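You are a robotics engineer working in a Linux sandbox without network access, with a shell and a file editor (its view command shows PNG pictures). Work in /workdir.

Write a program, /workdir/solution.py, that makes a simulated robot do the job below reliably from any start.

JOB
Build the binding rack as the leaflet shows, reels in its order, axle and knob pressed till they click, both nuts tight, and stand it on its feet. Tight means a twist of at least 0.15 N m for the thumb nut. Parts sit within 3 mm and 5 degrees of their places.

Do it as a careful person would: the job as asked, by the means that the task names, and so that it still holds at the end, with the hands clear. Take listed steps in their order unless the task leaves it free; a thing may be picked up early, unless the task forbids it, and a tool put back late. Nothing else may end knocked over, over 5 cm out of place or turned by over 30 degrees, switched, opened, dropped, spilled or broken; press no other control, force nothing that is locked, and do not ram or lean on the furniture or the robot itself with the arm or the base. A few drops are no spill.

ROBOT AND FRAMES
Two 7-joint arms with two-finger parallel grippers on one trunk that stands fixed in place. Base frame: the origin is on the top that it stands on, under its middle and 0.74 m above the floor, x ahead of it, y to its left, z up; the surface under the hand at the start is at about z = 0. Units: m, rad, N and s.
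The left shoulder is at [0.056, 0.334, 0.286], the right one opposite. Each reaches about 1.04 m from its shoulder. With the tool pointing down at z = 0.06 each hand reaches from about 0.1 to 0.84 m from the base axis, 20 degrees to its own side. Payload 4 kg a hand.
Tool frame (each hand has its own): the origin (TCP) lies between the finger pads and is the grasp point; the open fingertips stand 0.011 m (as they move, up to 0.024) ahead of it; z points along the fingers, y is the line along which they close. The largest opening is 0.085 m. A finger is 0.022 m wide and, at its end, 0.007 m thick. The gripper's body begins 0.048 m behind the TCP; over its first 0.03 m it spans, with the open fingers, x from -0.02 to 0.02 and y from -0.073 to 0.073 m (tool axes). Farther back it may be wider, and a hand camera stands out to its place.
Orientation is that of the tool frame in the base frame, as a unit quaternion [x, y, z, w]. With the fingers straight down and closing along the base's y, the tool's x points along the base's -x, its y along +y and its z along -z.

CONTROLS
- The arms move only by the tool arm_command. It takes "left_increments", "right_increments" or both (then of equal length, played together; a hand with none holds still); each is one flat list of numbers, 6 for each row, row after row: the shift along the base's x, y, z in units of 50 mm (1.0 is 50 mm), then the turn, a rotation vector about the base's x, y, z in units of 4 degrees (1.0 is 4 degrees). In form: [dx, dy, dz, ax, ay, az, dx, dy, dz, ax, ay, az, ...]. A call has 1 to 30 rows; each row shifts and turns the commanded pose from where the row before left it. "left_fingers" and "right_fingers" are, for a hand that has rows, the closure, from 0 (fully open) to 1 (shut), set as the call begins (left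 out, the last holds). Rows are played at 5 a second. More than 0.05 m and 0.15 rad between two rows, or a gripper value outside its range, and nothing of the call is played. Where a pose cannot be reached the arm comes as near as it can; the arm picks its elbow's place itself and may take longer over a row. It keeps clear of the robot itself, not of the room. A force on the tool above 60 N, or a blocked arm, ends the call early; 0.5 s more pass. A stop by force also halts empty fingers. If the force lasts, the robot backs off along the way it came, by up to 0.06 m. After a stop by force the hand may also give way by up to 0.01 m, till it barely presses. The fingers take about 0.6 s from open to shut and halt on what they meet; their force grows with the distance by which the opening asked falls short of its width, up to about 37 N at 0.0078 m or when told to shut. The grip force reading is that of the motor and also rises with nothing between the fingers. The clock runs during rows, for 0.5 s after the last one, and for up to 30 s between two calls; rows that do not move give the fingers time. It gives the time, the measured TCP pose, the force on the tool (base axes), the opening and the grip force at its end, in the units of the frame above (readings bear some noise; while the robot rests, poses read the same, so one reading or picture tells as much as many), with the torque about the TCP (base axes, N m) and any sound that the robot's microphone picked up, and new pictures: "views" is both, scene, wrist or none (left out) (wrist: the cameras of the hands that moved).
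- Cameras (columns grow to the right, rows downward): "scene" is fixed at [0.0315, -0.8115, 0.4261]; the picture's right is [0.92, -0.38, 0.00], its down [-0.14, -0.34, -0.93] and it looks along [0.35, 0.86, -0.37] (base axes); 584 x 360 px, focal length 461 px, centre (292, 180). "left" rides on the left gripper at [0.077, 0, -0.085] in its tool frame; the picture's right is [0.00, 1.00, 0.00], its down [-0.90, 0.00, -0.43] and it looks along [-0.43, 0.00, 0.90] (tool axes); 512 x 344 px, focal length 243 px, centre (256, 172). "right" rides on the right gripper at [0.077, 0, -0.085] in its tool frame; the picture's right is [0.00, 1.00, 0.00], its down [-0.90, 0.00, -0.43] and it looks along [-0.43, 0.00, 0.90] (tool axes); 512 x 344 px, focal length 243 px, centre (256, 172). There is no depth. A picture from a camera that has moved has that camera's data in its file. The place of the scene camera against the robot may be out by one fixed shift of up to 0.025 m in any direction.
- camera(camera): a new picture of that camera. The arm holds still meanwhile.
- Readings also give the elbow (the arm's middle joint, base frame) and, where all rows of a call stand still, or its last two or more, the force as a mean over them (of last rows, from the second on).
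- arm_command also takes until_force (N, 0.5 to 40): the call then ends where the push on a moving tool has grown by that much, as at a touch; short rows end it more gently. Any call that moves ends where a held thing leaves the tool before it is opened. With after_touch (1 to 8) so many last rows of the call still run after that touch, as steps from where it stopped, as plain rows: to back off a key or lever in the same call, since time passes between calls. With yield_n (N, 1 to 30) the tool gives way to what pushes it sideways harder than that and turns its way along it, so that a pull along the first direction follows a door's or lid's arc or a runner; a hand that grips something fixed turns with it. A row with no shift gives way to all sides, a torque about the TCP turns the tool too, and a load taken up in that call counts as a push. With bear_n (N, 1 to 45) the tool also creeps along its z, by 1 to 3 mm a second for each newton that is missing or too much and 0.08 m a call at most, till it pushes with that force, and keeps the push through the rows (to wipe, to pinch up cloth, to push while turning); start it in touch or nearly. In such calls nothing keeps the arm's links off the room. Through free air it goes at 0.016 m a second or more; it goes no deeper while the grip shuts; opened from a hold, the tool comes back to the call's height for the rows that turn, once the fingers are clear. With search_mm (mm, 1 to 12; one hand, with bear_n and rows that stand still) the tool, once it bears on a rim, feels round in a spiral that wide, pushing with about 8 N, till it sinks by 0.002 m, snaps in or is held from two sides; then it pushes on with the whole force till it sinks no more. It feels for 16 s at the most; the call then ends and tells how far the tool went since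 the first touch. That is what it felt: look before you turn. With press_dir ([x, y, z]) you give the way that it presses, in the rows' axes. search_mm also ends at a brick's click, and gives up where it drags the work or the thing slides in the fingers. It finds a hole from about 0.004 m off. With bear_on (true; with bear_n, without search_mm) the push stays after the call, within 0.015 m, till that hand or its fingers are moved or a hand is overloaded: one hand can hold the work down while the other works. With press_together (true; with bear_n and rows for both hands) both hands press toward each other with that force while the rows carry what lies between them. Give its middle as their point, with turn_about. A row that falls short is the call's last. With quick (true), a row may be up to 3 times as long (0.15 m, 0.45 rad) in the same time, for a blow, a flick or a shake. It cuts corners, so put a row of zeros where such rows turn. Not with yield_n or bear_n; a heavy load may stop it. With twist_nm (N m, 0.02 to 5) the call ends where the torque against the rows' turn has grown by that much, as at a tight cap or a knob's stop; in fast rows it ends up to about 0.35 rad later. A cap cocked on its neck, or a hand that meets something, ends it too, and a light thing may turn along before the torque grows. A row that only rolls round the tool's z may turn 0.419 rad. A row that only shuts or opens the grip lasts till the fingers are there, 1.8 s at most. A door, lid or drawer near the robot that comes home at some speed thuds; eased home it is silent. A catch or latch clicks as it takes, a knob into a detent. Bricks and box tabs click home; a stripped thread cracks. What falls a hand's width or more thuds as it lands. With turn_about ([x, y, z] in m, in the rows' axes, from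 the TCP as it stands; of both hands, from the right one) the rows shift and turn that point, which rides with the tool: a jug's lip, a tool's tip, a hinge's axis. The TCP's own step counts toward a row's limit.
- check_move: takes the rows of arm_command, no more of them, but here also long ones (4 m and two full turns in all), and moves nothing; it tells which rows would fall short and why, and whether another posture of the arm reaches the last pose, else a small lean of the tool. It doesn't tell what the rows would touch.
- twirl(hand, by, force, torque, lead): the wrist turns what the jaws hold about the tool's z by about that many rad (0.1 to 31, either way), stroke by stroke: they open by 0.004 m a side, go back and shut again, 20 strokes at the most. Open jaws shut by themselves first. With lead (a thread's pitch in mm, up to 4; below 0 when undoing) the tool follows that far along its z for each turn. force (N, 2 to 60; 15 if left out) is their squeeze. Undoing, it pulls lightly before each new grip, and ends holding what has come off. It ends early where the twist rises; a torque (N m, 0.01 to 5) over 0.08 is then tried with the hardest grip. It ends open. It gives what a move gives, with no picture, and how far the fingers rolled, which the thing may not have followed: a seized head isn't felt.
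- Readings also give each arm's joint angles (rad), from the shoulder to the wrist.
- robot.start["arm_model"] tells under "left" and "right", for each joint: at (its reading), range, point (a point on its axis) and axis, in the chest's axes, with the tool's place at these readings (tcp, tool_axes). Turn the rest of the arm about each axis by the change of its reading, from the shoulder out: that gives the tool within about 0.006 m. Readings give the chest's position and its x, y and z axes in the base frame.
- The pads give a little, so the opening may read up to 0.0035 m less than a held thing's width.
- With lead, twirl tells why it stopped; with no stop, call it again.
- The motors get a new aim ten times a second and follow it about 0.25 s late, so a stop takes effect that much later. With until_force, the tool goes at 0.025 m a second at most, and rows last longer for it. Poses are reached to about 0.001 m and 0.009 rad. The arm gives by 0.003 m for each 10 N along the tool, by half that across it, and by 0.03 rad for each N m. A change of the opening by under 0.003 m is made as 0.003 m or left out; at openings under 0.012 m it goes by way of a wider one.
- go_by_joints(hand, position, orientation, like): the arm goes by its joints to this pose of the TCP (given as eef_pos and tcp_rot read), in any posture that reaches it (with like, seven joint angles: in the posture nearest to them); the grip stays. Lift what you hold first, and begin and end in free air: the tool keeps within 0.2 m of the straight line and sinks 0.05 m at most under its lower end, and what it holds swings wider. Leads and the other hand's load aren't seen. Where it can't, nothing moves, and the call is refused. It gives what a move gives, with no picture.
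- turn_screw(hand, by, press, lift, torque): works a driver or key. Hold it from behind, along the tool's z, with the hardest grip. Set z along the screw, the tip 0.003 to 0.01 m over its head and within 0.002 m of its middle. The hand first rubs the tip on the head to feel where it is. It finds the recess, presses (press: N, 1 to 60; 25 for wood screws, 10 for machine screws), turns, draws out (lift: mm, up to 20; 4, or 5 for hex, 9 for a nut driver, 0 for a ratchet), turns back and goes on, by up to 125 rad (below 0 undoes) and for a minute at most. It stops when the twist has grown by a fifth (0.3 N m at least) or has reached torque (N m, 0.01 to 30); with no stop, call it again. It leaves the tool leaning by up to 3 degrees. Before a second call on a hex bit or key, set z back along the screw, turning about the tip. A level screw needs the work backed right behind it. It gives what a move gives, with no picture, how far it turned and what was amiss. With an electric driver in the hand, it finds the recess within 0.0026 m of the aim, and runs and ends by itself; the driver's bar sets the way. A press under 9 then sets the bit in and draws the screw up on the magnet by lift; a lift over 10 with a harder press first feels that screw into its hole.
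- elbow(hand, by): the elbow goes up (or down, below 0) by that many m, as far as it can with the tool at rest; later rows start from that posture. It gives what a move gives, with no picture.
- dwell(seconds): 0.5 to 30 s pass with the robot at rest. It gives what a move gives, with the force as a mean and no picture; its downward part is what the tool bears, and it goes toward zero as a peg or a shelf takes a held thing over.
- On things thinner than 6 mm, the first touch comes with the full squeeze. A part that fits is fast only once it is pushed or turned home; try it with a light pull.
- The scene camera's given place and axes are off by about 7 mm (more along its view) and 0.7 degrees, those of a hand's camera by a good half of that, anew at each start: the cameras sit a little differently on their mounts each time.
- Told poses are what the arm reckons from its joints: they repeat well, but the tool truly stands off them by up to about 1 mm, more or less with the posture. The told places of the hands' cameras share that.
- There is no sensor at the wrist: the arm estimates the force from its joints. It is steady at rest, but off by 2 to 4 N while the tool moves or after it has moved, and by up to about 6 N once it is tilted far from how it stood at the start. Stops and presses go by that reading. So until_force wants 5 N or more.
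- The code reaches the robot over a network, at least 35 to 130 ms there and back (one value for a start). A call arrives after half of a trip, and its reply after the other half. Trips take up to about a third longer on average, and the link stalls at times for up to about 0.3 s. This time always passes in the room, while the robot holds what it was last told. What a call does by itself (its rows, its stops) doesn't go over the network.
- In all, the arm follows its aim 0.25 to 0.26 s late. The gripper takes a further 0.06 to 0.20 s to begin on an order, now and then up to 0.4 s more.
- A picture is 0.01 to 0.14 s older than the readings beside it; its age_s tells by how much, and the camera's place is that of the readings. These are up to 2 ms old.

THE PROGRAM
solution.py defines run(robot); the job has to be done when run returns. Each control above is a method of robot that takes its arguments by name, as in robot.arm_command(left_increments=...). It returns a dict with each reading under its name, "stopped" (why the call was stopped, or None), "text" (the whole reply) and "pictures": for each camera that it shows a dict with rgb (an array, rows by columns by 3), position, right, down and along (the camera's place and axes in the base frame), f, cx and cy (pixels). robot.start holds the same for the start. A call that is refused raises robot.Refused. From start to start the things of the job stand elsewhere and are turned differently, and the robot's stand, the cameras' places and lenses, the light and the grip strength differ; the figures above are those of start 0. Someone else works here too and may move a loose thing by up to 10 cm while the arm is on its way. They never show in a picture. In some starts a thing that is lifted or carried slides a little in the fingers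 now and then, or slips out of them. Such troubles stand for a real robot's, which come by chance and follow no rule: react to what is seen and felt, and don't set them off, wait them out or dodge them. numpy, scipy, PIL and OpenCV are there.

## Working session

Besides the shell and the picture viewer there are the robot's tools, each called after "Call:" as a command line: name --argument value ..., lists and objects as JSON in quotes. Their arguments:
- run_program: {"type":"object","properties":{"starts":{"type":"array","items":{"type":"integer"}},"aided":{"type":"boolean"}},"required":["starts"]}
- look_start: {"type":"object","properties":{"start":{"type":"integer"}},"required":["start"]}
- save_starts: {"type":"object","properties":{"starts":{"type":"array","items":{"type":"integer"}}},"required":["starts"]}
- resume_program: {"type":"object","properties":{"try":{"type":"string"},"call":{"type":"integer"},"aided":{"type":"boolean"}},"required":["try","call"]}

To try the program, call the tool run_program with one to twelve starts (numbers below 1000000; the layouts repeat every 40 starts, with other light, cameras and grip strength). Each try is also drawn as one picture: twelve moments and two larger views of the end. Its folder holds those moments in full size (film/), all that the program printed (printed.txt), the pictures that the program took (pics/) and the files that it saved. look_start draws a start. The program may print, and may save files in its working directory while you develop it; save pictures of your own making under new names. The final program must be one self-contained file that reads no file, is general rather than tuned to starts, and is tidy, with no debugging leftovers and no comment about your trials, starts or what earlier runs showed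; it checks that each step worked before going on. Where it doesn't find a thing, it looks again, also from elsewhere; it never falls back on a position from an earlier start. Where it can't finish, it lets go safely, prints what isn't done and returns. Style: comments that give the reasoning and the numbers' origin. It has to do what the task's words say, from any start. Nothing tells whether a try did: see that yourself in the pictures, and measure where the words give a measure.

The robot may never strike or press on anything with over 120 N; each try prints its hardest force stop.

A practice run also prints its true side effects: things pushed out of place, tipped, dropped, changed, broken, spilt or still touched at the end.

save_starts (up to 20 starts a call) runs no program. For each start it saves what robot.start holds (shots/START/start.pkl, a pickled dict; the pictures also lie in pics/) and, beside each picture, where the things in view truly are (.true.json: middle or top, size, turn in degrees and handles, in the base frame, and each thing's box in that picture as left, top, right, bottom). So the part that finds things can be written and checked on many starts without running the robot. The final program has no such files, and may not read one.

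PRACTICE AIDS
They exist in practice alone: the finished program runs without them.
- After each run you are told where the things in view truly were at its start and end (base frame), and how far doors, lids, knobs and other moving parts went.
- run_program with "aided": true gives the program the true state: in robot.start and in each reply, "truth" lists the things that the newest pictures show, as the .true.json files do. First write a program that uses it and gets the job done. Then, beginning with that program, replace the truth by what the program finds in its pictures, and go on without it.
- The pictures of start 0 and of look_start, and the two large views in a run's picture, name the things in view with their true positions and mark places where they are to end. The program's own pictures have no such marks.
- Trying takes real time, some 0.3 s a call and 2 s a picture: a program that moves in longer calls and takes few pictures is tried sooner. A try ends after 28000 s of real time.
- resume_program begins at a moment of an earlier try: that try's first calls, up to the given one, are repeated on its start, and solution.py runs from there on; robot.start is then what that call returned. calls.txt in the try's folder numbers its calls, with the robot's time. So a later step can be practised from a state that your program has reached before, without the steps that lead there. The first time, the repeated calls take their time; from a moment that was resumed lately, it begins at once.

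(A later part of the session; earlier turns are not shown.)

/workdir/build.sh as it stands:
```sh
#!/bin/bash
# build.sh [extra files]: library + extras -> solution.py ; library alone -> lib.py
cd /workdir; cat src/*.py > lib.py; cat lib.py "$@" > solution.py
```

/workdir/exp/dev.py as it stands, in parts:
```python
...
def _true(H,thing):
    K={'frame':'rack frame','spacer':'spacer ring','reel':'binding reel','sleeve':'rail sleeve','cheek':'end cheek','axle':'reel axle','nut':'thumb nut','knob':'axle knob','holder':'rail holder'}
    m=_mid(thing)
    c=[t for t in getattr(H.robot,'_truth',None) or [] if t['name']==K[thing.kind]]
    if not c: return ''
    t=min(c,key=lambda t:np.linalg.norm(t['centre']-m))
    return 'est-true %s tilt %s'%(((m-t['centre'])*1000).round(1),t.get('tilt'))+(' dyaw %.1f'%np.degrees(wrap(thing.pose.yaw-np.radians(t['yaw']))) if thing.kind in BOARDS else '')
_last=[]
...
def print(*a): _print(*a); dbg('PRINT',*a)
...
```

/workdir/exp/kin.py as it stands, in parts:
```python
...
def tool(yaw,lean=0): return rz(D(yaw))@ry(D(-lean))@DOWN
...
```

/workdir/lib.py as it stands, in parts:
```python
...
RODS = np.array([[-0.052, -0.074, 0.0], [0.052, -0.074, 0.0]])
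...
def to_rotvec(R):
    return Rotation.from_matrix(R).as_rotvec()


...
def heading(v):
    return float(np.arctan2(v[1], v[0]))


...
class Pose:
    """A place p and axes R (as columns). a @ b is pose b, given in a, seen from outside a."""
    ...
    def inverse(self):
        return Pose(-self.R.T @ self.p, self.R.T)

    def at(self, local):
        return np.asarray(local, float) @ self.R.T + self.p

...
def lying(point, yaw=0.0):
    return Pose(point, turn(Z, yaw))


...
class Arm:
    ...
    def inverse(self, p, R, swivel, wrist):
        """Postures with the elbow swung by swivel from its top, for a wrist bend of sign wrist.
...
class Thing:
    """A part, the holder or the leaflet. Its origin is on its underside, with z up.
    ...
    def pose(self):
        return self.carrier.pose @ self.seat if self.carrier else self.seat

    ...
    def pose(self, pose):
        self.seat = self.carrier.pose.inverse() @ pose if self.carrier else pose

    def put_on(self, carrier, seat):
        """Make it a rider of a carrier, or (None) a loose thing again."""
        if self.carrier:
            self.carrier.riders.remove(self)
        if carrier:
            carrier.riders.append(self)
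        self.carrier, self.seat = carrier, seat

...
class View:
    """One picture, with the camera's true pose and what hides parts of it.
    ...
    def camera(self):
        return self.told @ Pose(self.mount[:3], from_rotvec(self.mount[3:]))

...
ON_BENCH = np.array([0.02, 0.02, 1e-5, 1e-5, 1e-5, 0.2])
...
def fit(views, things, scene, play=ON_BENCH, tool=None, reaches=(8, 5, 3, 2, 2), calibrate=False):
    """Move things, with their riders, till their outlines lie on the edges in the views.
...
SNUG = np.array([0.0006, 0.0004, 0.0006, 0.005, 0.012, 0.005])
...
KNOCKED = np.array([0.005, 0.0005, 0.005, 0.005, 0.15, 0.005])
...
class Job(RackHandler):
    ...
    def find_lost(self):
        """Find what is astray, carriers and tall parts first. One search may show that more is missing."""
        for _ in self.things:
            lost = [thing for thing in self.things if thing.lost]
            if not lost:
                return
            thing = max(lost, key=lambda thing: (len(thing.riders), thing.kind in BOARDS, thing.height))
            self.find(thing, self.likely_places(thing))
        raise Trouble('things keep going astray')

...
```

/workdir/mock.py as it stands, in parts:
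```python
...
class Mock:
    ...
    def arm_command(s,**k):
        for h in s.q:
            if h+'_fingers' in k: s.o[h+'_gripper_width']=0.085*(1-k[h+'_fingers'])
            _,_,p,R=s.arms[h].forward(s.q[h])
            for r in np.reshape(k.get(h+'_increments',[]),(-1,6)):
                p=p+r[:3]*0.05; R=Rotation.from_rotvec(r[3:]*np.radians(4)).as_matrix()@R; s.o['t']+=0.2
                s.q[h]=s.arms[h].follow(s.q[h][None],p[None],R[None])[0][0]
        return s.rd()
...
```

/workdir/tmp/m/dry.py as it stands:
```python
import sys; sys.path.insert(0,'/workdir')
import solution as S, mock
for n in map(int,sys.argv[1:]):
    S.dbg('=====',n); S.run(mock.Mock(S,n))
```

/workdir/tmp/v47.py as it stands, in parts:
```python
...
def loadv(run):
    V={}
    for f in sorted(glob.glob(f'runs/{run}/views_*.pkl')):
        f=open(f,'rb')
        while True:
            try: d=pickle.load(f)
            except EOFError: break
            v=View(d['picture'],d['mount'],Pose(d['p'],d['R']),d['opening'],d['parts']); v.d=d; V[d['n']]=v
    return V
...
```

```bash
cd /workdir && cat src/h_look.py | sed -n 10,108p; sed -n 200,330p src/h_look.py
```

```text
# Play in the fingers, in level axes with y along their closing. Mostly a thing sits as it was
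# taken, which is known better than one view can tell. Its weight can pull it some way down
# the pads, and a knock can shift or turn it between them.
SNUG = np.array([0.0006, 0.0004, 0.0006, 0.005, 0.012, 0.005])
SLID = np.array([0.0008, 0.0005, 0.005, 0.005, 0.015, 0.005])
KNOCKED = np.array([0.005, 0.0005, 0.005, 0.005, 0.15, 0.005])


class Lookout(Hands):
    """Finds the things of the job, and finds them again."""

    def __init__(self, robot):
        super().__init__(robot)
        self.order, self.homes = None, {}
        self.fixtures = np.vstack([MAST] + [arm.column for arm in self.arms.values()])

    def all(self, kind):
        return [thing for thing in self.things if thing.kind == kind]

    def look_at(self, hand, point, side, distance=0.52):
        """A view of a point on the bench from about this heading, or None if out of reach."""
        point = np.append(np.minimum(point[:2], self.corner - 0.12), 0)
        sides = side + np.radians([0, 20, -20, 40, -40, 70, -70])
        options = [(cost + 8 * more, poses, tag) for more in (0, 0.06)
                   for cost, poses, tag in self.view_options(point, distance + more, sides, (0.0, 0.25))]
        return self.look(hand) if self.reach(self.ways(hand, options)) else None

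    def survey(self):
        """Find the walls and all things, read the leaflet, and calibrate the cameras."""
        views = [self.view(hand, self.robot.start['pictures'][hand]) for hand in HANDS]
        for shift in ((0, 0), (-0.06, 0.06), (0.06, -0.06)):
            for hand, point, side in TOUR:
                self.corner = np.array([old if new is None else new
                                        for old, new in zip(self.corner, find_corner(views))])
                view = self.look_at(hand, np.add(point, shift), np.radians(side) + 8 * shift[0])
                views += [view] if view else []
            self.things = identify(views, self.corner, self.fixtures) or []
            self.order = self.things and read_leaflet(views, self.all('leaflet')[0])
            if self.order:
                break
            # Something may have been moved meanwhile, so the next tour counts alone.
            views = views[-1:]
        else:
            raise Trouble('not all parts were found, or the leaflet could not be read')
        self.floor = 0.0
        self.find_homes()

    def find_homes(self):
        """Each hand waits high up on its own side, as far out as the wall allows."""
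        for hand, sign in zip(HANDS, (1, -1)):
            options = [(10 * k / 8, [Pose(self.arms[hand].shoulder * (1, 1, 0) + 0.25 * level(a) + 0.45 * Z,
                                          tool_axes(a))], None)
                       for k, a in enumerate(sign * np.radians(np.arange(45, -46, -15)))]
            self.homes[hand] = self.ways(hand, options, others=np.zeros((0, 4)))[0]

    def at_home(self, hand):
        """The arm's spheres when it is out of the other one's way."""
        return self.arms[hand].body(self.homes[hand].q, self.opening(hand))

    def go_home(self, hand):
        if np.abs(self.joints(hand) - self.homes[hand].q).max() > 0.3 and not self.reach([self.homes[hand]]):
            raise Trouble(f'the {hand} arm found no way back')

    def measure(self, view, thing):
        """Correct the pose of a thing that is not held; None if it is out of view."""
        found = refit([view], thing, self.things)
        if found is False:
            # It may have gone with what it sits on.
            thing.lost = (thing.carrier or thing).lost = True
            raise Trouble(f'the {thing.name} is no longer where it was')
        return found

    def measure_hold(self, views, hand):
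        """Correct the pose of the held thing in the fingers, where it shows."""
        thing, tool = self.held[hand], self.pose(hand)
        # Edges behind it can match two thirds of its outline by chance, so a big change needs more.
        guesses = ([(thing.pose, SNUG, least_share(thing), 0.07)]
                   + [(thing.pose.raised(-dz), SLID, 0.74, 0.07) for dz in np.arange(0, 0.021, 0.004)]
                   + [(thing.pose, KNOCKED, 0.74, 0.2 if len(views) == 1 else 0)])
        refit(views, thing, [], guesses, lying(tool.p, heading(tool.R[:, 1]) + np.pi / 2))
        self.hold[hand] = tool.inverse() @ thing.pose

    def side_views(self, hand):
        """A view of the held thing from the other hand, if that can look about along the fingers' closing."""
        helper, closing = other(hand), heading(self.pose(hand).R[:, 1])
        options = [(2 * abs(np.sin(side)) - lean, poses, None)
                   for side, lean in itertools.product(np.radians(np.arange(0, 360, 20)), (0.2, 0.5, 0.8))
                   for _, poses, _ in self.view_options(self.held[hand].middle, 0.32, [closing + side], [lean])]
        self.set_opening(helper, FULL_OPENING)
        if not self.reach(self.ways(helper, options)):
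            return []
        view = self.look(helper)
        self.go_home(helper)
        return [view]

    def free_hands(self, point):
        """The empty hands, the one on this point's side first."""
        return [hand for hand in HANDS[::1 if point[1] > 0 else -1] if self.held[hand] is None]

        thing.put_on(best.carrier, best.seat)
        thing.lost, thing.askew, self.floor = False, best.askew, 0.0
```

```bash
cd /workdir && cat > solution.py <<'E'
import numpy as np, pickle
def run(robot):
    s=robot.start
    print({k:s[k] for k in s if k.startswith('left') and 'joint' not in k}, s.get('stopped'))
    print(s['text'][-300:])
    o=robot.camera(camera='left')
    for t in o['truth']:
        if t['name'] in('rail sleeve','rack frame','reel axle'): print(t)
    o=robot.camera(camera='right')
    for t in o['truth']:
        if t['name'] in('rail sleeve','rack frame','reel axle'): print(t)
    o=robot.camera(camera='scene')
    raise SystemError('probe only')
E
```

```text
(no output)
```

Call:
resume_program --try "052_start550" --call 417 --aided true

```text
start 550: the program crashed; ended at 674 s after 3 calls; force stops 0; side effects: br rail2 is still touched; picture: runs/054_start550/film.png
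truly, at the start (base frame, m): rack frame middle [0.375, -0.021, 0.107], turned 156.0 degrees; binding reel middle [0.25, -0.158, 0.015], turned -161.0 degrees; spacer ring middle [0.543, 0.174, 0.005], turned 105.0 degrees; binding reel middle [0.354, -0.192, 0.015], turned -55.0 degrees; spacer ring middle [0.225, -0.252, 0.005], turned -79.0 degrees; binding reel middle [0.367, -0.32, 0.015], turned 121.0 degrees; spacer ring middle [0.286, -0.242, 0.005], turned -5.0 degrees; binding reel middle [0.483, -0.382, 0.015], turned 159.0 degrees; spacer ring middle [0.295, -0.309, 0.005], turned -178.0 degrees; rail sleeve middle [0.442, 0.322, 0.06], turned -85.0 degrees; rail sleeve middle [0.446, 0.272, 0.06], turned -85.0 degrees; rail sleeve middle [0.45, 0.222, 0.06], turned -85.0 degrees; rail sleeve middle [0.454, 0.172, 0.06], turned -85.0 degrees; end cheek middle [0.304, 0.169, 0.007], turned -66.0 degrees; reel axle middle [0.437, 0.375, 0.11], turned -85.0 degrees; axle knob middle [0.474, -0.163, 0.01], turned -146.0 degrees
truly, at the end (base frame, m): rack frame middle [0.372, -0.02, 0.107], turned 154.0 degrees; binding reel middle [0.357, -0.049, 0.042], turned -84.0 degrees; spacer ring middle [0.358, -0.049, 0.181], turned 43.0 degrees; binding reel middle [0.357, -0.049, 0.082], turned -21.0 degrees; binding reel middle [0.357, -0.05, 0.122], turned 119.0 degrees; binding reel middle [0.357, -0.05, 0.161], turned -167.0 degrees; rail sleeve middle [0.436, -0.006, 0.058], turned -64.0 degrees; rail sleeve middle [0.344, 0.04, 0.058], turned -85.0 degrees; rail sleeve middle [0.438, -0.004, 0.259], turned -62.0 degrees; rail sleeve middle [0.454, 0.172, 0.06], turned -85.0 degrees; end cheek middle [0.304, 0.169, 0.007], turned -66.0 degrees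; reel axle middle [0.357, -0.049, 0.108], turned -147.0 degrees; axle knob middle [0.474, -0.163, 0.01], turned -146.0 degrees; rack leaflet middle [0.628, -0.11, 0.133], turned -90.0 degrees; rail holder middle [0.444, 0.274, 0.02], turned -85.0 degrees
 hand): the force on the tool changed by as much as was asked; the commanded pose now lies on the row's line, as far along as the tool got
bout the tool's z of: [5.411, -2.094]
chest position: [0.0002, 0.0, 0.2859]
chest axes: [[1.0, 0.0, 0.0], [0.0, 1.0, 0.0], [0.0, 0.0, 1.0]]
stopped in row 4 (left hand): the force on the tool changed by as much as was asked; the commanded pose now lies on the row's line, as far along as the tool got
{'name': 'rack frame', 'centre': [0.372, -0.02, 0.107], 'size': [0.144, 0.118, 0.215], 'yaw': 154.0, 'tilt': 0, 'foot_top_z': [0.0, 0.215]}
{'name': 'rail sleeve', 'centre': [0.436, -0.006, 0.058], 'size': [0.019, 0.019, 0.087], 'yaw': -64.0, 'tilt': 0, 'foot_top_z': [0.014, 0.101]}
{'name': 'rail sleeve', 'centre': [0.344, 0.04, 0.058], 'size': [0.019, 0.019, 0.087], 'yaw': -85.0, 'tilt': 0, 'foot_top_z': [0.014, 0.101]}
{'name': 'rail sleeve', 'centre': [0.438, -0.004, 0.259], 'size': [0.019, 0.019, 0.087], 'yaw': -62.0, 'tilt': 2, 'foot_top_z': [0.215, 0.303]}
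{'name': 'rail sleeve', 'centre': [0.454, 0.172, 0.06], 'size': [0.019, 0.019, 0.087], 'yaw': -85.0, 'tilt': 0, 'foot_top_z': [0.016, 0.103]}
{'name': 'reel axle', 'centre': [0.357, -0.049, 0.108], 'size': [0.018, 0.018, 0.213], 'yaw': -147.0, 'tilt': 0, 'foot_top_z': [0.002, 0.215]}
{'name': 'rack frame', 'centre': [0.372, -0.02, 0.107], 'size': [0.144, 0.118, 0.215], 'yaw': 154.0, 'tilt': 0, 'foot_top_z': [0.0, 0.215]}
{'name': 'rail sleeve', 'centre': [0.436, -0.006, 0.058], 'size': [0.019, 0.019, 0.087], 'yaw': -64.0, 'tilt': 0, 'foot_top_z': [0.014, 0.101]}
{'name': 'rail sleeve', 'centre': [0.344, 0.04, 0.058], 'size': [0.019, 0.019, 0.087], 'yaw': -85.0, 'tilt': 0, 'foot_top_z': [0.014, 0.101]}
{'name': 'rail sleeve', 'centre': [0.438, -0.004, 0.259], 'size': [0.019, 0.019, 0.087], 'yaw': -62.0, 'tilt': 2, 'foot_top_z': [0.215, 0.303]}
{'name': 'rail sleeve', 'centre': [0.454, 0.172, 0.06], 'size': [0.019, 0.019, 0.087], 'yaw': -85.0, 'tilt': 0, 'foot_top_z': [0.016, 0.103]}
{'name': 'reel axle', 'centre': [0.357, -0.049, 0.108], 'size': [0.018, 0.018, 0.213], 'yaw': -147.0, 'tilt': 0, 'foot_top_z': [0.002, 0.215]}
Traceback (most recent call last):
  File "solution.py", line 13, in run
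    raise SystemError('probe only')
SystemError: probe only
```

```bash
cd /workdir && ./build.sh && cat runs/052_start550/pics/455_left.json; echo; cat src/d_view.py | sed -n 1,140p; cat src/f_fit.py
```

```text
{"position": [0.5638, 0.1426, 0.3587], "right": [0.7631, -0.6463, -0.0028], "down": [-0.2869, -0.3427, 0.8946], "along": [-0.5792, -0.6818, -0.4469], "f": 243.2, "cx": 256.0, "cy": 172.0, "age_s": 0.026}
# ------------------------------------------------------------------------------- pictures
class View:
    """One picture, with the camera's true pose and what hides parts of it.

    mount is this camera's error on its mount (shift and turn in its own axes). It is shared
    between the camera's views, so calibrating it corrects them all.
    """

    def __init__(self, picture, mount, tool, opening, robot_parts):
        self.rgb = picture['rgb']
        self.smooth = cv2.GaussianBlur(self.rgb.astype(np.float32), (0, 0), 0.7)
        axes = np.array([picture['right'], picture['down'], picture['along']]).T
        self.told = Pose(picture['position'], Rotation.from_matrix(axes).as_matrix())
        self.f, self.centre = picture['f'], np.array([picture['cx'], picture['cy']]) - 0.5
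        self.mount, self.tool, self.opening, self.robot_parts = mount, tool, opening, robot_parts

    @property
    def camera(self):
        return self.told @ Pose(self.mount[:3], from_rotvec(self.mount[3:]))

    def project(self, points):
        local = self.camera.local(points)
        return self.centre + self.f * local[..., :2] / np.maximum(local[..., 2:], 1e-3)

    def sample(self, points, image=None):
        """Colours at a two-dimensional array of points."""
        return read(self.smooth if image is None else image, self.project(points))

    def sees(self, points, blockers=None, border=3):
        """Which points are in the picture and not behind the fingers, the robot or blockers."""
        shape, points = np.shape(points)[:-1], np.reshape(points, (-1, 3))
        pixels, eye = self.project(points), self.camera.p
        seen = ((pixels > border) & (pixels < np.array(self.rgb.shape[1::-1]) - 1 - border)).all(1)
        inside = np.flatnonzero(seen)
        start = self.tool.local(eye)
        span = self.tool.local(points[inside]) - start
        span[np.abs(span) < 1e-9] = 1e-9
        for pose, half in hand_boxes(self.opening)[:5]:
            a, b = (pose.p - half - 0.0015 - start) / span, (pose.p + half + 0.0015 - start) / span
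            enter, leave = np.minimum(a, b).max(1), np.maximum(a, b).min(1)
            seen[inside[(enter < leave) & (enter < 1) & (leave > 0)]] = False
        spheres = self.robot_parts if blockers is None else np.vstack([self.robot_parts, blockers])
        rays, to_spheres = (points[inside] - eye).astype(np.float32), (spheres[:, :3] - eye).astype(np.float32)
        lengths = np.linalg.norm(rays, axis=1, keepdims=True)
        along = rays / lengths @ to_spheres.T
        limit = np.sqrt(np.maximum((to_spheres ** 2).sum(1) - spheres[:, 3] ** 2, 0)).astype(np.float32)
        seen[inside[((along > limit) & (along < lengths)).any(1)]] = False
        return seen.reshape(shape)


def read(image, pixels):
    pixels = np.clip(pixels, -1e4, 1e4).astype(np.float32)
    return cv2.remap(image, pixels[..., 0], pixels[..., 1], cv2.INTER_LINEAR, borderMode=cv2.BORDER_REPLICATE)


def plane_grid(xs, ys, z=0.0):
    """Points of a level grid: x along the rows' index, y along the columns'."""
    return np.stack([*np.meshgrid(xs, ys, indexing='ij'), np.full((len(xs), len(ys)), z)], -1)


def hsv(colours):
    """Hue in degrees (red lies at 0, from -60 up), saturation and brightness."""
    colours = np.asarray(colours, np.float32)
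    h, s, v = cv2.cvtColor(colours.reshape(-1, 1, 3), cv2.COLOR_RGB2HSV).reshape(-1, 3).T
    return (a.reshape(colours.shape[:-1]) for a in (np.where(h > 315, h - 360, h), s, v))


def find_corner(views):
    """x of the wall ahead and y of the wall on the left (None where not seen).

    Both run along the base's axes, and show as lines where grey bench meets brown panelling.
    """
    cell = 0.005
    xs, ys = np.arange(-0.1, 0.9, cell), np.arange(-0.7, 0.95, cell)
    grid, votes = plane_grid(xs, ys), [np.zeros(len(xs)), np.zeros(len(ys))]
    for view in views:
        hue, saturation, bright = hsv(view.sample(grid))
        seen = view.sees(grid)
        bench = seen & (saturation < 0.35) & (bright > 30)
        wall = seen & (saturation > 0.55) & (hue > 5) & (hue < 42)
        for axis in (0, 1):
            edge = np.all([np.roll(bench, k, axis) for k in (1, 3, 6)]
                          + [np.roll(wall, -k, axis) for k in (1, 3, 6, 15)], axis=0)
            votes[axis] += edge.sum(1 - axis)
    corner = []
    for values, count, least in zip((xs, ys), votes, (0.6, 0.36)):
        count = np.convolve(count * (values > least) * (values < values[-16]), [1, 1, 1], 'same')
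        corner.append(values[count.argmax()] if count.max() > 20 else None)
    return corner


# --------------------------------------------------------- measuring things by their edges
# How far a thing may be from where it is thought to be: shifts (m) and turns (rad).
ON_BENCH = np.array([0.02, 0.02, 1e-5, 1e-5, 1e-5, 0.2])
ANYHOW = np.array([0.01, 0.01, 0.01, 0.4, 0.4, 0.4])
MOUNT_PLAY = np.array([0.004, 0.004, 0.008, 0.007, 0.007, 0.007])


def find_edges(view, points, tangents, out, reach):
    """Search across each outline point for the sharpest change of colour.

    Gives how far outward it lies (px), its contrast, and how many pixels the outline
    would move outward for a shift of the point along each axis.
    """
    camera = view.camera
    local = camera.local(points)
    slope = view.f / local[:, 2, None, None] * (
        camera.R.T[:2] - (local[:, :2] / local[:, 2:])[:, :, None] * camera.R.T[2])
    along = unit(np.einsum('nij,nj->ni', slope, tangents))
    normals = along[:, ::-1] * (1, -1)
    normals *= np.sign(np.einsum('ni,nij,nj->n', normals, slope, out))[:, None]
    steps = np.arange(-reach - 0.75, reach + 0.76, 0.25)
    across = view.project(points)[:, None] + steps[:, None] * normals[:, None]
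    profile = sum(read(view.smooth, across + k * along[:, None]) for k in (-1, 0, 1)) / 3
    change = np.linalg.norm(profile[:, 6:] - profile[:, :-6], axis=2)
    steps = steps[3:-3]
    best = (change * np.exp(-0.5 * (steps / reach) ** 2)).argmax(1)
    # The middle of the peak's upper half is steadier than its very top.
    peak = change[np.arange(len(best)), best]
    mass = np.maximum(change - 0.6 * peak[:, None], 0) * (np.abs(steps - steps[best, None]) <= 1.5) + 1e-9
    contrast = peak * ((best > 0) & (best < len(steps) - 1))
    return mass @ steps / mass.sum(1), contrast, np.einsum('ni,nij->nj', normals, slope)


def pad_outline(view):
    """The far edges and the tips of the finger pads, in the form of Thing.outline."""
    tip, half = finger_reach(view.opening) - 0.0004, FINGER_HALF - 0.0002
    edges = [(line((-half, y, tip - 0.005), (-half, y, tip - 0.026), 0.003), Z, -X) for y in (-1, 1)]
    edges += [(line((-0.007, y, tip), (0.007, y, tip), 0.002), X, Z) for y in (-1, 1)]
    points, tangents, out = (np.vstack([np.broadcast_to(edge[k], edge[0].shape) for edge in edges])
                             for k in range(3))
    return view.tool.at(points * (1, view.opening / 2, 1)), tangents @ view.tool.R.T, out @ view.tool.R.T


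def fit(views, things, scene, play=ON_BENCH, tool=None, reaches=(8, 5, 3, 2, 2), calibrate=False):
    """Move things, with their riders, till their outlines lie on the edges in the views.

    scene is all that may hide them. play says how freely each thing moves along and about
    the base's axes, or those of the tool that holds it. With calibrate, the cameras' mounts
    are fitted too: far things tell their turn, and the hand's own pads their shift. Gives
    for each thing the number of outline points in view, and the share that lie on an edge.
    """
    axes = tool.R if tool else np.eye(3)
    pivots = [tool.p if tool else thing.middle for thing in things]
    spheres = {t: t.balls() for t in scene if not t.lost}
    pieces = [(k, piece, np.vstack([np.zeros((0, 4))] + [
                  spheres[t] for t in spheres if t not in (piece, piece.carrier)]))
              for k, thing in enumerate(things) for piece in [thing, *thing.riders]]
    pieces += [(-1, None, None)] * calibrate
    mounts = list({id(view.mount): view.mount for view in views}.values()) if calibrate else []
    # Blur makes outlines look a little wide or narrow: a seventh unknown for each thing.
    spread = np.concatenate([np.append(play, 0.5)] * len(things) + [MOUNT_PLAY] * len(mounts))
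    total = np.concatenate([np.zeros(7 * len(things))] + mounts)

    def equations(view, reach, k, piece, hiding):
        """Gains, misses, weights and owners for a piece of thing k in one view; k = -1 is the pads."""
        camera = view.camera
        edges = pad_outline(view) if k < 0 else piece.outline(camera.p)
        seen = slice(None) if k < 0 else view.sees(edges[0], hiding, border=reach + 2)
        points, tangents, out = (a[seen] for a in edges)
        if len(points) < 4:
            return None
        miss, contrast, gain = find_edges(view, points, tangents, out, reach * (2 if k < 0 else 1))
        J = np.zeros((len(points), len(total)))
        if k >= 0:
            J[:, 7 * k:7 * k + 7] = np.hstack(
                [gain @ axes, np.cross(points - pivots[k], gain) @ axes, np.ones((len(points), 1))])
            miss = miss - total[7 * k + 6]
        for m, mount in enumerate(mounts):
            if mount is view.mount:
                J[:, 7 * len(things) + 6 * m:][:, :6] = -np.hstack(
                    [gain @ camera.R, np.cross(points - camera.p, gain) @ camera.R])
        # An edge counts as met within 0.8 px, or close up within the 0.5 mm that parts are true to.
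        slack = np.maximum(0.8, 0.0005 * np.linalg.norm(gain, axis=1))
        return J, miss, slack, np.clip((contrast - 3) / 12, 0, 1), np.full(len(points), k)

    for reach in reaches:
        parts = list(filter(None, (equations(view, reach, *piece) for view in views for piece in pieces)))
        if not parts:
            return [(0, 0.0)] * len(things)
        J, miss, slack, weight, owner = map(np.concatenate, zip(*parts))
        step = np.zeros(len(total))
        for scale in np.geomspace(reach, 0.2 * reach, 6):
            robust = weight / (1 + ((miss - J @ step) / scale) ** 2)
            step = np.linalg.solve(J.T @ (robust[:, None] * J) + np.diag(spread ** -2),
                                   J.T @ (robust * miss) - total / spread ** 2)
        total += step
        for k, (thing, pivot) in enumerate(zip(things, pivots)):
            shift, spin = axes @ step[7 * k:7 * k + 3], from_rotvec(axes @ step[7 * k + 3:7 * k + 6])
            thing.pose = Pose(pivot + shift, spin) @ thing.pose.moved(-pivot)
            pivots[k] = pivot + shift
        for m, mount in enumerate(mounts):
            mount += step[7 * len(things) + 6 * m:][:6]
    on_edge = (np.abs(miss - J @ step) < slack) & (weight > 0.25)
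    return [((owner == k).sum(), on_edge[owner == k].sum() / max((owner == k).sum(), 1))
            for k in range(len(things))]


def least_share(thing):
    """How much of a thing's outline has to be found. On a crowded frame, parts shade each other's edges."""
    return 0.45 if len(thing.riders) > 5 else 0.55


def refit(views, thing, scene, guesses=None, tool=None):
    """Correct one thing's pose, if most of its outline is found; None if too little is in view.

    guesses are (pose to set out from, play, share of the outline that it needs, by how much
    it has to beat those before it). A wide search can latch onto a neighbour's edge and a
    narrow one fall short, so each guess gets several.
    """
    before = best = thing.pose
    best_share = most = 0
    # Steel that lies on the bench mirrors it, so that one of its sides hardly shows.
    usual = before, ON_BENCH, least_share(thing) - 0.15 * (thing.kind == 'axle' and thing.fallen), 0.07
    for (pose, play, least, lead), reaches in itertools.product(
            guesses or [usual], ((3, 2, 2), (6, 4, 3, 2), (10, 6, 4, 3, 2))):
        thing.pose = pose
        count, share = fit(views, [thing], scene, play, tool, reaches)[0]
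        most = max(most, count)
        if count >= 8 and share > max(least, best_share + lead):
            best, best_share = thing.pose, share
    thing.pose = best
    return best is not before if most >= 8 else None
```

```bash
cd /workdir && cat > tmp/a550.py <<'E'
import pickle,json,glob,cv2
from lib import *
np.set_printoptions(precision=4,suppress=True,linewidth=170)
def load(run):
    V=[]
    for f in sorted(glob.glob(f'runs/{run}/views_*.pkl')):
        with open(f,'rb') as h:
            while True:
                try: V.append(pickle.load(h))
                except EOFError: break
    return V
V=load('053_start550')
v=[v for v in V if v['n']==393][0]
ref=View(v['picture'],v['mount'],Pose(v['p'],v['R']),v['opening'],v['parts'])
cam=ref.tool.inverse()@ref.told
print('mount',v['mount'])
things=[]
for kind,name,p,R,lost in v['things']:
    t=Thing(kind,Pose(p,R)); things.append(t)
for t,c in zip(things,v['carriers']):
    if c is not None: t.put_on(things[c],things[c].pose.inverse()@t.pose)
frame=[t for t in things if t.kind=='frame'][0]
held=[t for t in things if t.kind=='sleeve' and t.pose.p[2]>0.2][0]
hold=ref.tool.inverse()@held.pose
print('hold',hold.p)
f0=frame.pose
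for n in (401,429,455,491):
    pic=json.load(open(f'runs/052_start550/pics/{n}_left.json')); pic['rgb']=cv2.imread(f'runs/052_start550/pics/{n}_left.png')[...,::-1].copy()
    view=View(pic,v['mount'],None,v['opening'],np.zeros((0,4))); view.tool=view.told@cam.inverse()
    held.pose=view.tool@hold; b=held.pose
    r=fit([view],[held],[],SNUG,lying(view.tool.p,heading(view.tool.R[:,1])+np.pi/2),(3,2,2))
    print(n,'tool',view.tool.p,'hold',r,(held.pose.p-b.p)*1000,np.degrees(to_rotvec(held.pose.R@b.R.T)))
    held.pose=b
    r=fit([view],[held],[],KNOCKED,lying(view.tool.p,heading(view.tool.R[:,1])+np.pi/2),(3,2,2))
    print('      knocked',r,(held.pose.p-b.p)*1000,np.degrees(to_rotvec(held.pose.R@b.R.T)))
    s=frame.pose
    for reaches in ((10,6,4,3,2),(6,4,3,2),(3,2,2)):
        frame.pose=s
        r=fit([view],[frame],things,ON_BENCH,None,reaches)
        print('   ',reaches,r,'rod',frame.pose.at(RODS[0]),frame.pose.at(RODS[1]),'axle',frame.pose.p,'yaw %.1f'%np.degrees(frame.pose.yaw))
E
./py tmp/a550.py; head -c 700 runs/054_start550/printed.txt; grep -A12 "measure v393" runs/053_start550/dev.txt | cut -c1-170
```

```text
mount [ 0.0028  0.0044  0.0005 -0.0004 -0.001  -0.0044]
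hold [0.0459 0.0002 0.0739]
401 tool [0.4903 0.0567 0.3392] hold [(np.int64(38), np.float64(0.8947368421052632))] [-0.3138 -0.8084  0.6851] [-0.3969  0.1986  0.0112]
      knocked [(np.int64(38), np.float64(0.8947368421052632))] [-0.1271 -0.5978  1.0709] [-1.2204  0.9225  0.0103]
    (10, 6, 4, 3, 2) [(np.int64(251), np.float64(0.4820717131474104))] rod [ 0.4364  0.0101 -0.    ] [ 0.3375  0.0423 -0.    ] axle [ 0.3641 -0.0442 -0.    ] yaw 162.0
    (6, 4, 3, 2) [(np.int64(248), np.float64(0.43951612903225806))] rod [ 0.4357  0.0013 -0.    ] [ 0.3395  0.0408 -0.    ] axle [ 0.3595 -0.0474 -0.    ] yaw 157.6
    (3, 2, 2) [(np.int64(242), np.float64(0.5330578512396694))] rod [ 0.4367 -0.005  -0.    ] [ 0.3425  0.039  -0.    ] axle [ 0.3583 -0.0501 -0.    ] yaw 155.0
429 tool [0.3959 0.1018 0.3391] hold [(np.int64(39), np.float64(0.9230769230769231))] [-0.8657 -0.6352  0.4831] [-0.3273  0.4398 -0.0058]
      knocked [(np.int64(39), np.float64(0.8717948717948718))] [-1.4878 -1.3448 -0.1462] [-1.4376  1.3966 -0.0073]
    (10, 6, 4, 3, 2) [(np.int64(246), np.float64(0.6707317073170732))] rod [ 0.4364 -0.0055 -0.    ] [ 0.3425  0.0393 -0.    ] axle [ 0.3576 -0.0499 -0.    ] yaw 154.5
    (6, 4, 3, 2) [(np.int64(246), np.float64(0.6707317073170732))] rod [ 0.4364 -0.0055 -0.    ] [ 0.3425  0.0393 -0.    ] axle [ 0.3576 -0.0499 -0.    ] yaw 154.5
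    (3, 2, 2) [(np.int64(246), np.float64(0.6788617886178862))] rod [ 0.4364 -0.0055 -0.    ] [ 0.3425  0.0393 -0.    ] axle [ 0.3576 -0.0499 -0.    ] yaw 154.5
455 tool [0.4899 0.0574 0.3391] hold [(np.int64(38), np.float64(0.7368421052631579))] [-0.1776 -0.9304  0.0775] [-0.4346  0.1579  0.0192]
      knocked [(np.int64(40), np.float64(0.875))] [-1.4984 -2.6122 -1.5687] [-2.5677  1.9273  0.0219]
    (10, 6, 4, 3, 2) [(np.int64(255), np.float64(0.8470588235294118))] rod [ 0.437  -0.0056 -0.    ] [ 0.3435  0.0399 -0.    ] axle [ 0.3579 -0.0494 -0.    ] yaw 154.1
    (6, 4, 3, 2) [(np.int64(255), np.float64(0.8470588235294118))] rod [ 0.437  -0.0056 -0.    ] [ 0.3435  0.0399 -0.    ] axle [ 0.3579 -0.0494 -0.    ] yaw 154.1
    (3, 2, 2) [(np.int64(255), np.float64(0.8509803921568627))] rod [ 0.437  -0.0056 -0.    ] [ 0.3435  0.0399 -0.    ] axle [ 0.3579 -0.0494 -0.    ] yaw 154.1
491 tool [0.4907 0.0556 0.3386] hold [(np.int64(38), np.float64(0.8947368421052632))] [ 0.2724 -0.1173 -0.1665] [-0.0503 -0.0941  0.0092]
      knocked [(np.int64(40), np.float64(0.925))] [ 0.2145 -0.1873  0.0158] [-1.4925  1.158   0.009 ]
    (10, 6, 4, 3, 2) [(np.int64(252), np.float64(0.8412698412698413))] rod [ 0.4373 -0.0058 -0.    ] [ 0.3438  0.0397 -0.    ] axle [ 0.3582 -0.0496 -0.    ] yaw 154.0
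    (6, 4, 3, 2) [(np.int64(252), np.float64(0.8373015873015873))] rod [ 0.4373 -0.0058 -0.    ] [ 0.3438  0.0397 -0.    ] axle [ 0.3581 -0.0496 -0.    ] yaw 154.0
    (3, 2, 2) [(np.int64(252), np.float64(0.8412698412698413))] rod [ 0.4373 -0.0058 -0.    ] [ 0.3438  0.0397 -0.    ] axle [ 0.3582 -0.0496 -0.    ] yaw 154.0
{'left_eef_pos': [0.4429, 0.0012, 0.2993], 'left_tcp_rot': [0.859, 0.398, -0.294, 0.132], 'left_ft_force': [-0.2, -0.2, 0.2], 'left_torque': [-0.03, -0.02, 0.02], 'left_gripper_width': 0.0176, 'left_gripper_force': 45.8, 'left_elbow': [0.2871, 0.257, 0.6329]} stopped in row 4 (left hand): the force on the tool changed by as much as was asked; the commanded pose now lies on the row's line, as far along as the tool got
bout the tool's z of: [5.411, -2.094]
chest position: [0.0002, 0.0, 0.2859]
chest axes: [[1.0, 0.0, 0.0], [0.0, 1.0, 0.0], [0.0, 0.0, 1.0]]
stopped in row 4 (left hand): the force on the tool changed by as much as was asked; the commanded pose now lies on the row's line, as far     measure v393 frame True 266/0.82 266/0.83 266/0.83 moved [-0.   0.6 -0. ] turn [-0.   0.  -1.1] est-true [ 0.7 -0.2  0.5] tilt 0 dyaw 0.2
  394 t647 r675 arm_c l 6  [0.444  0.0075 0.3193] F [-1.8 -0.8 -1.1] w 0.0176  
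  395 t648 r677 arm_c l 5 {'until_force': 7.0} [0.4439 0.0079 0.3058] F [-0.1 -1.  -1.3] w 0.0176  
  396 t650 r678 arm_c l 3  [0.4439 0.0079 0.306 ] F [-0.1 -1.  -1.3] w 0.0176  
  398 t652 r689 arm_c l 28 {'until_force': 7.0} [0.4441 0.0073 0.2837] F [-0.7 -1.4 -0.6] w 0.0176  ["stopped in row 8 (left hand): the force on the tool changed by as mu
== feel_in SHORT sleeve [ 0.441  -0.0006  0.1975] False
  399 t654 r695 arm_c l 6  [0.444  0.0066 0.281 ] F [-0.2 -1.5 -1.7] w 0.0176  
    feel_in -> True [ 0.441  -0.0014  0.1948] cpu 0
  400 t659 r722 arm_c l 23 {'until_force': 7.0} [0.4443 0.0072 0.1881] F [-0.9 -0.9 -1.1] w 0.0176  ["stopped in row 22 (left hand): the force on the tool changed by as m
    lower -> sleeve off seat [ 0.3 -0.3  0.9] cpu 1
  401 t660 r725 arm_c l 1 {'left_fingers': 0.63} [0.4443 0.0072 0.1879] F [-0.8 -1.3 -1.7] w 0.0316  
  402 t663 r727 arm_c l 13  [0.4441 0.0073 0.3198] F [ 0.3 -0.5 -1.7] w 0.0316  
  403 t665 r727 arm_c l 6  [0.4723 0.0754 0.3398] F [-0.5 -1.6 -1.3] w 0.0316  
```

```bash
cd /workdir && cat > solution.py <<'E'
import numpy as np
def run(robot):
    s=[robot.start]
    def show(tag):
        o=robot.camera(camera='left')
        t=[t for t in o['truth'] if t['name']=='rail sleeve' and t['centre'][2]>0.12]
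        r=[t for t in o['truth'] if t['name']=='rail sleeve' and abs(t['centre'][0]-0.437)<0.012 and t['centre'][2]<0.1]
        print(tag,s[0]['left_eef_pos'],s[0]['left_ft_force'],'rel',(1000*(np.array(t[0]['centre'])-s[0]['left_eef_pos'])).round(1),t[0]['centre'],'tilt',t[0]['tilt'],r and r[0]['centre'],bool(s[0].get('stopped')))
    def rows(r,**k):
        s[0]=robot.arm_command(left_increments=[float(x) for row in r for x in [*np.array(row)/0.05,0,0,0]],**k)
    def to(p,n,**k): rows([(np.array(p)-s[0]['left_eef_pos'])/n]*n,**k)
    show('412')
    to((0.4429,0.0012,0.3193),6); show('near')
    to((0.4429+0.0013,0.0012+0.0015,0.306),5); show('over')
    rows([(0,0,-0.005)]*3,until_force=7); show('touch')
    for k in range(8):
        rows([(0,0,d) for d in (0.004 if k else 0.0015,0.002,0,-0.004,-0.002,0)]); show('hop%d'%k)
    raise SystemError('probe only')
E
cat src/e_motion.py | sed -n 1,150p
```

```text
# ------------------------------------------------------------------------ moving the hands
TOUCH = 7.0      # N; the force reading is off by up to 4 N while the arm moves


class Way:
    """A planned run of one hand through some poses, with its first and last posture."""

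    def __init__(self, cost, hand, poses, q, q_end, tag):
        self.cost, self.hand, self.poses, self.q, self.q_end, self.tag = cost, hand, poses, q, q_end, tag


class Hands:
    """The robot's controls, with planning against what is known of the bench."""

    def __init__(self, robot):
        self.robot, self.reading = robot, robot.start
        self.arms = {hand: Arm(robot.start, hand) for hand in HANDS}
        self.mounts = {hand: np.zeros(6) for hand in HANDS}
        self.held = dict.fromkeys(HANDS)         # the thing in each hand
        self.hold = dict.fromkeys(HANDS)         # and its pose in the tool frame
        self.way_out = dict.fromkeys(HANDS)      # see withdraw()
        self.things = []
        self.heard = collections.Counter()       # how often each sound has come
        self.mishaps = 0                         # so far; each one makes the planner try other detours
        # Until they are seen, the walls count as just clear of the arms, and all up to the
        # top of the axle as solid.
        reach = np.vstack([self.body(hand) for hand in HANDS])
        self.corner = (reach[:, :2] + reach[:, 3:]).max(0).clip(min=(0.64, 0.39))
        self.floor = OVER_ALL

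    # ---- state
    def pose(self, hand):
        return Pose(self.reading[hand + '_eef_pos'],
                    Rotation.from_quat(self.reading[hand + '_tcp_rot']).as_matrix())

    def joints(self, hand):
        return np.array(self.reading[hand + '_joint angles'])

    def opening(self, hand):
        return self.reading[hand + '_gripper_width']

    def force(self, hand):
        return np.array(self.reading[hand + '_ft_force'])

    def body(self, hand):
        return self.arms[hand].body(self.joints(hand), self.opening(hand))

    @property
    def clicks(self):
        """How many push fits are home. Each snaps as it goes in, and pops if it comes out again."""
        return self.heard['snap'] + self.heard['click'] - self.heard['pop']

    def listen(self, reply):
        for text in reply['text'].splitlines():
            if text.startswith('heard:'):
                self.heard.update(text[6:].replace(',', ' ').split())
        return reply

    def call(self, control, **arguments):
        self.reading = self.listen(getattr(self.robot, control)(**arguments))
        for hand, thing in self.held.items():
            if thing is not None:
                thing.pose = self.pose(hand) @ self.hold[hand]
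        return self.reading['stopped']

    def view(self, hand, picture):
        return View(picture, self.mounts[hand], self.pose(hand), self.opening(hand),
                    np.vstack([MAST, self.arms[hand].column, self.body(other(hand))]))

    def look(self, hand):
        """A picture from this hand, once it has come to rest."""
        self.rest(hand)
        return self.view(hand, self.listen(self.robot.camera(camera=hand))['pictures'][hand])

    # ---- straight moves
    def rows(self, hand, rows, **options):
        """Play rows of (shift, rotation vector); gives the reason if the call was stopped."""
        rows = np.reshape(rows, (-1, 6)) / np.repeat([0.05, np.radians(4)], 3)
        for first in range(0, len(rows), 30):
            options[hand + '_increments'] = rows[first:first + 30].ravel().tolist()
            stopped = self.call('arm_command', **options)
            if stopped:
                return stopped
        return None

    def rest(self, hand, rows=1, **options):
        return self.rows(hand, np.zeros((rows, 6)), **options)

    def move(self, hand, goal, step=0.02, touch=None):
        """Go straight to a pose. With touch (N), stop at such a push and tell if there was one."""
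        now = self.pose(hand)
        change = np.append(goal.p - now.p, to_rotvec(goal.R @ now.R.T))
        shift, spin = now.distance(goal)
        count = int(max(shift / step, spin / 0.08)) + 1
        # Shorter first and last rows keep the lagging arm on the line and let it settle.
        shares = np.r_[0.5, np.ones(count - 1), 0.35, 0.15] / count
        stopped = self.rows(hand, np.outer(shares, change), **({'until_force': touch} if touch else {}))
        self.check_hold(hand)
        if stopped and not (touch and 'as much as was asked' in stopped):
            raise Trouble(f'the {hand} hand was {stopped}')
        if not stopped and not touch and self.pose(hand).distance(goal)[0] > 0.004:
            # An arm that set out while pressing on something ends off by as much as it was sprung.
            if self.move(hand, goal, 0.005, TOUCH) or self.pose(hand).distance(goal)[0] > 0.006:
                raise Trouble(f'the {hand} hand fell short of its goal')
        return bool(stopped)

    def settle(self, hand, goal, point=(0, 0, 0)):
        """Go to a pose, and bring one point of the tool frame as near to its place as can be.

        The controller ignores changes of under about 1 mm, so each correction rides on a
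        small hop. Against something in the way, corrections would only add up to a hard push.
        """
        free = self.force(hand)
        self.move(hand, goal)
        for _ in range(3):
            self.rest(hand)
            error = goal.at(point) - self.pose(hand).at(point)
            if np.linalg.norm(error) < 0.0007 or np.linalg.norm(self.force(hand) - free) > TOUCH:
                break
            self.rows(hand, [[*(error + 0.0015 * Z), 0, 0, 0], [0, 0, -0.0015, 0, 0, 0]])

    def roll(self, hand, angle, step=0.4, **options):
        """Roll about the tool's z, in rows of at most step; gives the reason if it was stopped."""
        count = int(abs(angle) / step) + 1
        return self.rows(hand, [[0, 0, 0, *self.pose(hand).R[:, 2] * angle / count]] * count + [[0] * 6], **options)

    def press(self, hand, clicks, most=50):
        """Push down harder and harder, up to a force, till so many push fits are home; then ease off.

        The arm is springy, so that a step of 2 mm adds about 5 N. Push fits take 45 N at most.
        """
        top, free, steps = self.pose(hand).p[2], self.force(hand)[2], 0
        while self.clicks < clicks and self.force(hand)[2] - free < most and steps < 20:
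            if self.rows(hand, [[0, 0, -0.002, 0, 0, 0], [0] * 6]):
                return
            steps += 1
        spring = self.pose(hand).p[2] - (top - 0.002 * steps)
        self.rows(hand, [[0, 0, spring / 4, 0, 0, 0]] * 4 + [[0] * 6])

    def set_opening(self, hand, opening):
        if abs(self.opening(hand) - opening) > 0.002 or opening == 0:
            self.rest(hand, **{hand + '_fingers': float(np.clip(1 - opening / FULL_OPENING, 0, 1))})

    def check_hold(self, hand):
        thing = self.held[hand]
        if thing is not None and self.opening(hand) < min(thing.gripped - 0.003, 0.7 * thing.gripped):
            self.held[hand] = None
            thing.lost = True
            raise Trouble(f'the {thing.name} slipped out of the {hand} hand')
```

Call:
resume_program --try "052_start550" --call 412 --aided true

```text
start 550: the program crashed; ended at 686 s after 23 calls; force stops 0; side effects: br rail2 is still touched; picture: runs/055_start550/film.png
truly, at the start (base frame, m): rack frame middle [0.375, -0.021, 0.107], turned 156.0 degrees; binding reel middle [0.25, -0.158, 0.015], turned -161.0 degrees; spacer ring middle [0.543, 0.174, 0.005], turned 105.0 degrees; binding reel middle [0.354, -0.192, 0.015], turned -55.0 degrees; spacer ring middle [0.225, -0.252, 0.005], turned -79.0 degrees; binding reel middle [0.367, -0.32, 0.015], turned 121.0 degrees; spacer ring middle [0.286, -0.242, 0.005], turned -5.0 degrees; binding reel middle [0.483, -0.382, 0.015], turned 159.0 degrees; spacer ring middle [0.295, -0.309, 0.005], turned -178.0 degrees; rail sleeve middle [0.442, 0.322, 0.06], turned -85.0 degrees; rail sleeve middle [0.446, 0.272, 0.06], turned -85.0 degrees; rail sleeve middle [0.45, 0.222, 0.06], turned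 -85.0 degrees; rail sleeve middle [0.454, 0.172, 0.06], turned -85.0 degrees; end cheek middle [0.304, 0.169, 0.007], turned -66.0 degrees; reel axle middle [0.437, 0.375, 0.11], turned -85.0 degrees; axle knob middle [0.474, -0.163, 0.01], turned -146.0 degrees
truly, at the end (base frame, m): rack frame middle [0.372, -0.02, 0.107], turned 154.0 degrees; binding reel middle [0.357, -0.049, 0.042], turned -84.0 degrees; spacer ring middle [0.358, -0.049, 0.181], turned 43.0 degrees; binding reel middle [0.357, -0.049, 0.082], turned -21.0 degrees; binding reel middle [0.357, -0.05, 0.122], turned 118.0 degrees; binding reel middle [0.357, -0.05, 0.161], turned -167.0 degrees; rail sleeve middle [0.436, -0.006, 0.058], turned -64.0 degrees; rail sleeve middle [0.344, 0.04, 0.058], turned -85.0 degrees; rail sleeve middle [0.44, -0.003, 0.259], turned -62.0 degrees; rail sleeve middle [0.454, 0.172, 0.06], turned -85.0 degrees; end cheek middle [0.304, 0.169, 0.007], turned -66.0 degrees; reel axle middle [0.357, -0.049, 0.108], turned -147.0 degrees; axle knob middle [0.474, -0.163, 0.01], turned -146.0 degrees; rack leaflet middle [0.628, -0.11, 0.133], turned -90.0 degrees; rail holder middle [0.444, 0.274, 0.02], turned -85.0 degrees
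412 [0.4899, 0.0571, 0.339] [0.2, 0.0, -1.6] rel [ -5.9  -7.1 -43. ] [0.484, 0.05, 0.296] tilt 1 [0.436, -0.006, 0.058] False
near [0.4431, 0.0007, 0.3189] [-0.9, -1.5, -0.9] rel [ -5.1  -5.7 -40.9] [0.438, -0.005, 0.278] tilt 2 [0.436, -0.006, 0.058] False
over [0.4441, 0.0028, 0.3061] [-0.5, -1.5, -1.0] rel [ -5.1  -5.8 -41.1] [0.439, -0.003, 0.265] tilt 2 [0.436, -0.006, 0.058] False
touch [0.4441, 0.0025, 0.2998] [-1.2, -0.3, -1.0] rel [ -5.1  -5.5 -40.8] [0.439, -0.003, 0.259] tilt 2 [0.436, -0.006, 0.058] True
hop0 [0.4439, 0.0021, 0.2997] [-1.1, -0.2, 2.7] rel [ -4.9  -5.1 -40.7] [0.439, -0.003, 0.259] tilt 2 [0.436, -0.006, 0.058] False
hop1 [0.4442, 0.0029, 0.2997] [-0.7, 0.2, 3.4] rel [ -5.2  -5.9 -40.7] [0.439, -0.003, 0.259] tilt 2 [0.436, -0.006, 0.058] False
hop2 [0.4443, 0.0029, 0.2997] [-0.9, -0.3, 2.3] rel [ -5.3  -5.9 -40.7] [0.439, -0.003, 0.259] tilt 2 [0.436, -0.006, 0.058] False
hop3 [0.4443, 0.0028, 0.2997] [-0.8, -0.5, 2.3] rel [ -5.3  -5.8 -40.7] [0.439, -0.003, 0.259] tilt 2 [0.436, -0.006, 0.058] False
hop4 [0.4442, 0.0025, 0.2996] [-1.2, -0.5, 2.3] rel [ -5.2  -5.5 -40.6] [0.439, -0.003, 0.259] tilt 2 [0.436, -0.006, 0.058] False
hop5 [0.4444, 0.0026, 0.2996] [-1.0, -0.6, 2.2] rel [ -4.4  -5.6 -40.6] [0.44, -0.003, 0.259] tilt 2 [0.436, -0.006, 0.058] False
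hop6 [0.4445, 0.0028, 0.2996] [-0.5, -0.9, 2.1] rel [ -4.5  -5.8 -40.6] [0.44, -0.003, 0.259] tilt 3 [0.436, -0.006, 0.058] False
hop7 [0.4444, 0.0027, 0.2996] [-0.5, -0.6, 2.1] rel [ -4.4  -5.7 -40.6] [0.44, -0.003, 0.259] tilt 2 [0.436, -0.006, 0.058] False
Traceback (most recent call last):
  File "solution.py", line 18, in run
    raise SystemError('probe only')
SystemError: probe only
```

```bash
cd /workdir && ./build.sh && cat runs/0[2-5]*/dev.txt | grep -A30 "feel_in SHORT" | grep -E "feel_in" | paste - - | grep "True *	\|True	" | sed -E 's/== feel_in SHORT //; s/cpu.*//' | tr -d '[]' | awk '{k=$1; o=0; if ($2=="reel") {k="reel"; o=1}; printf "%s z %.1f  -> %s moved %.1f\n", k, 1000*$(4+o), $(8+o), 1000*sqrt(($(2+o)-$(9+o))^2+($(3+o)-$(10+o))^2)}' | sort | column -c 200; ls -t tmp/*.py | head -40 | tr '\n' ' '; cat tmp/dry.py; wc -l mock.py
```

```text
tmp/a550.py tmp/state.py tmp/p56.py tmp/c49.py tmp/c436c.py tmp/p55.py tmp/p54.py tmp/sr3.py tmp/sr2.py tmp/p53.py tmp/v47b.py tmp/v47.py tmp/p52.py tmp/mk436.py tmp/p51.py tmp/c436b.py tmp/p50.py tmp/z.py tmp/c436.py tmp/endm.py tmp/e103.py tmp/e102.py tmp/t39e.py tmp/e101.py tmp/t39d.py tmp/t39c.py tmp/e100.py tmp/t39b.py tmp/t39.py tmp/ld39.py tmp/m.py tmp/names2.py tmp/e99.py tmp/names.py tmp/t2.py tmp/t1.py tmp/e1.py tmp/sl.py tmp/dry.py tmp/e36.py from off import *
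import sys
class Dry(Job):
    log=[]
    def look(s,h): return None
    def measure(s,v,t): return True
    def measure_hold(s,v,h): pass
    def call(s,c,**k):
        s.reading=getattr(s.robot,c)(**k)
        for h,t in s.held.items():
            if t is not None: t.pose=s.pose(h)@s.hold[h]
        return None
    def close_on(s,h,t,g,o=0): s.set_opening(h,g.width); t.gripped=g.width
    def move(s,h,goal,step=0.02,touch=None):
        if touch and s.held[h] is not None and s.held[h].kind=='frame': goal=goal.raised(0.004)
        super().move(h,goal,step); 
        q=s.joints(h)
        if not s.arms[h].within(q*0.98): s.log.append('LIMIT %s'%q.round(2))
        return False
    def lower(s,h,pl):
        s.bring(h,pl); s.move(h,s.tool_for(h,pl.pose).raised(pl.rise+0.018)); s.move(h,s.tool_for(h,pl.pose))
    def find(s,t,pl=()): t.pose=t.pose.raised(-0.004); t.lost=t.askew=False; s.log.append('found%s'%('-fallen'*int(t.fallen)))
    def rescue(s,t): s.log.append('RESCUE('); r=super().rescue(t); s.log.append('%s)'%r); return r
    def press(s,h,*a): return True
    def press_home(s): pass
    def turn_tight(s,h,n,at,stroke,hold): s.log.append('turn %s %.1f'%(h[0],stroke))
    def take(s,t,w): s.log.append('%s:%s%.0f/%.1f'%(t.kind[:2],w.hand[0],np.degrees(w.tag.lean),w.cost)); super().take(t,w)
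    def reach_round(s,w): s.log.append('RACK:%s%.0f/%.1f[%d]@%.2f,%.2f,%.0f'%(w.hand[0],np.degrees(w.tag.lean),w.cost,len(w.poses),*s.frame.pose.p[:2],np.degrees(s.frame.pose.yaw))); super().reach_round(w)
    def make_room(s,w,th):
        c=time.process_time(); s.log.append('ROOM(%s'%th[0].name)
        try: super().make_room(w,th)
        finally: s.log.append('%.0fs)'%(time.process_time()-c))
    def persist(s,task):
        s.cleared.clear(); s.sort_out(); task()
if __name__=='__main__':
  for s in map(int,sys.argv[1:]):
    J=world(s,Dry); J.log=[]; c=time.process_time()
    try: J.build(); r='OK'
    except Trouble as e: r='FAIL %s'%e
    print(s,r,'cpu %.0f t %.0f'%(time.process_time()-c,J.reading['t']),' '.join(J.log),flush=True)
26 mock.pybash: column: command not found
```

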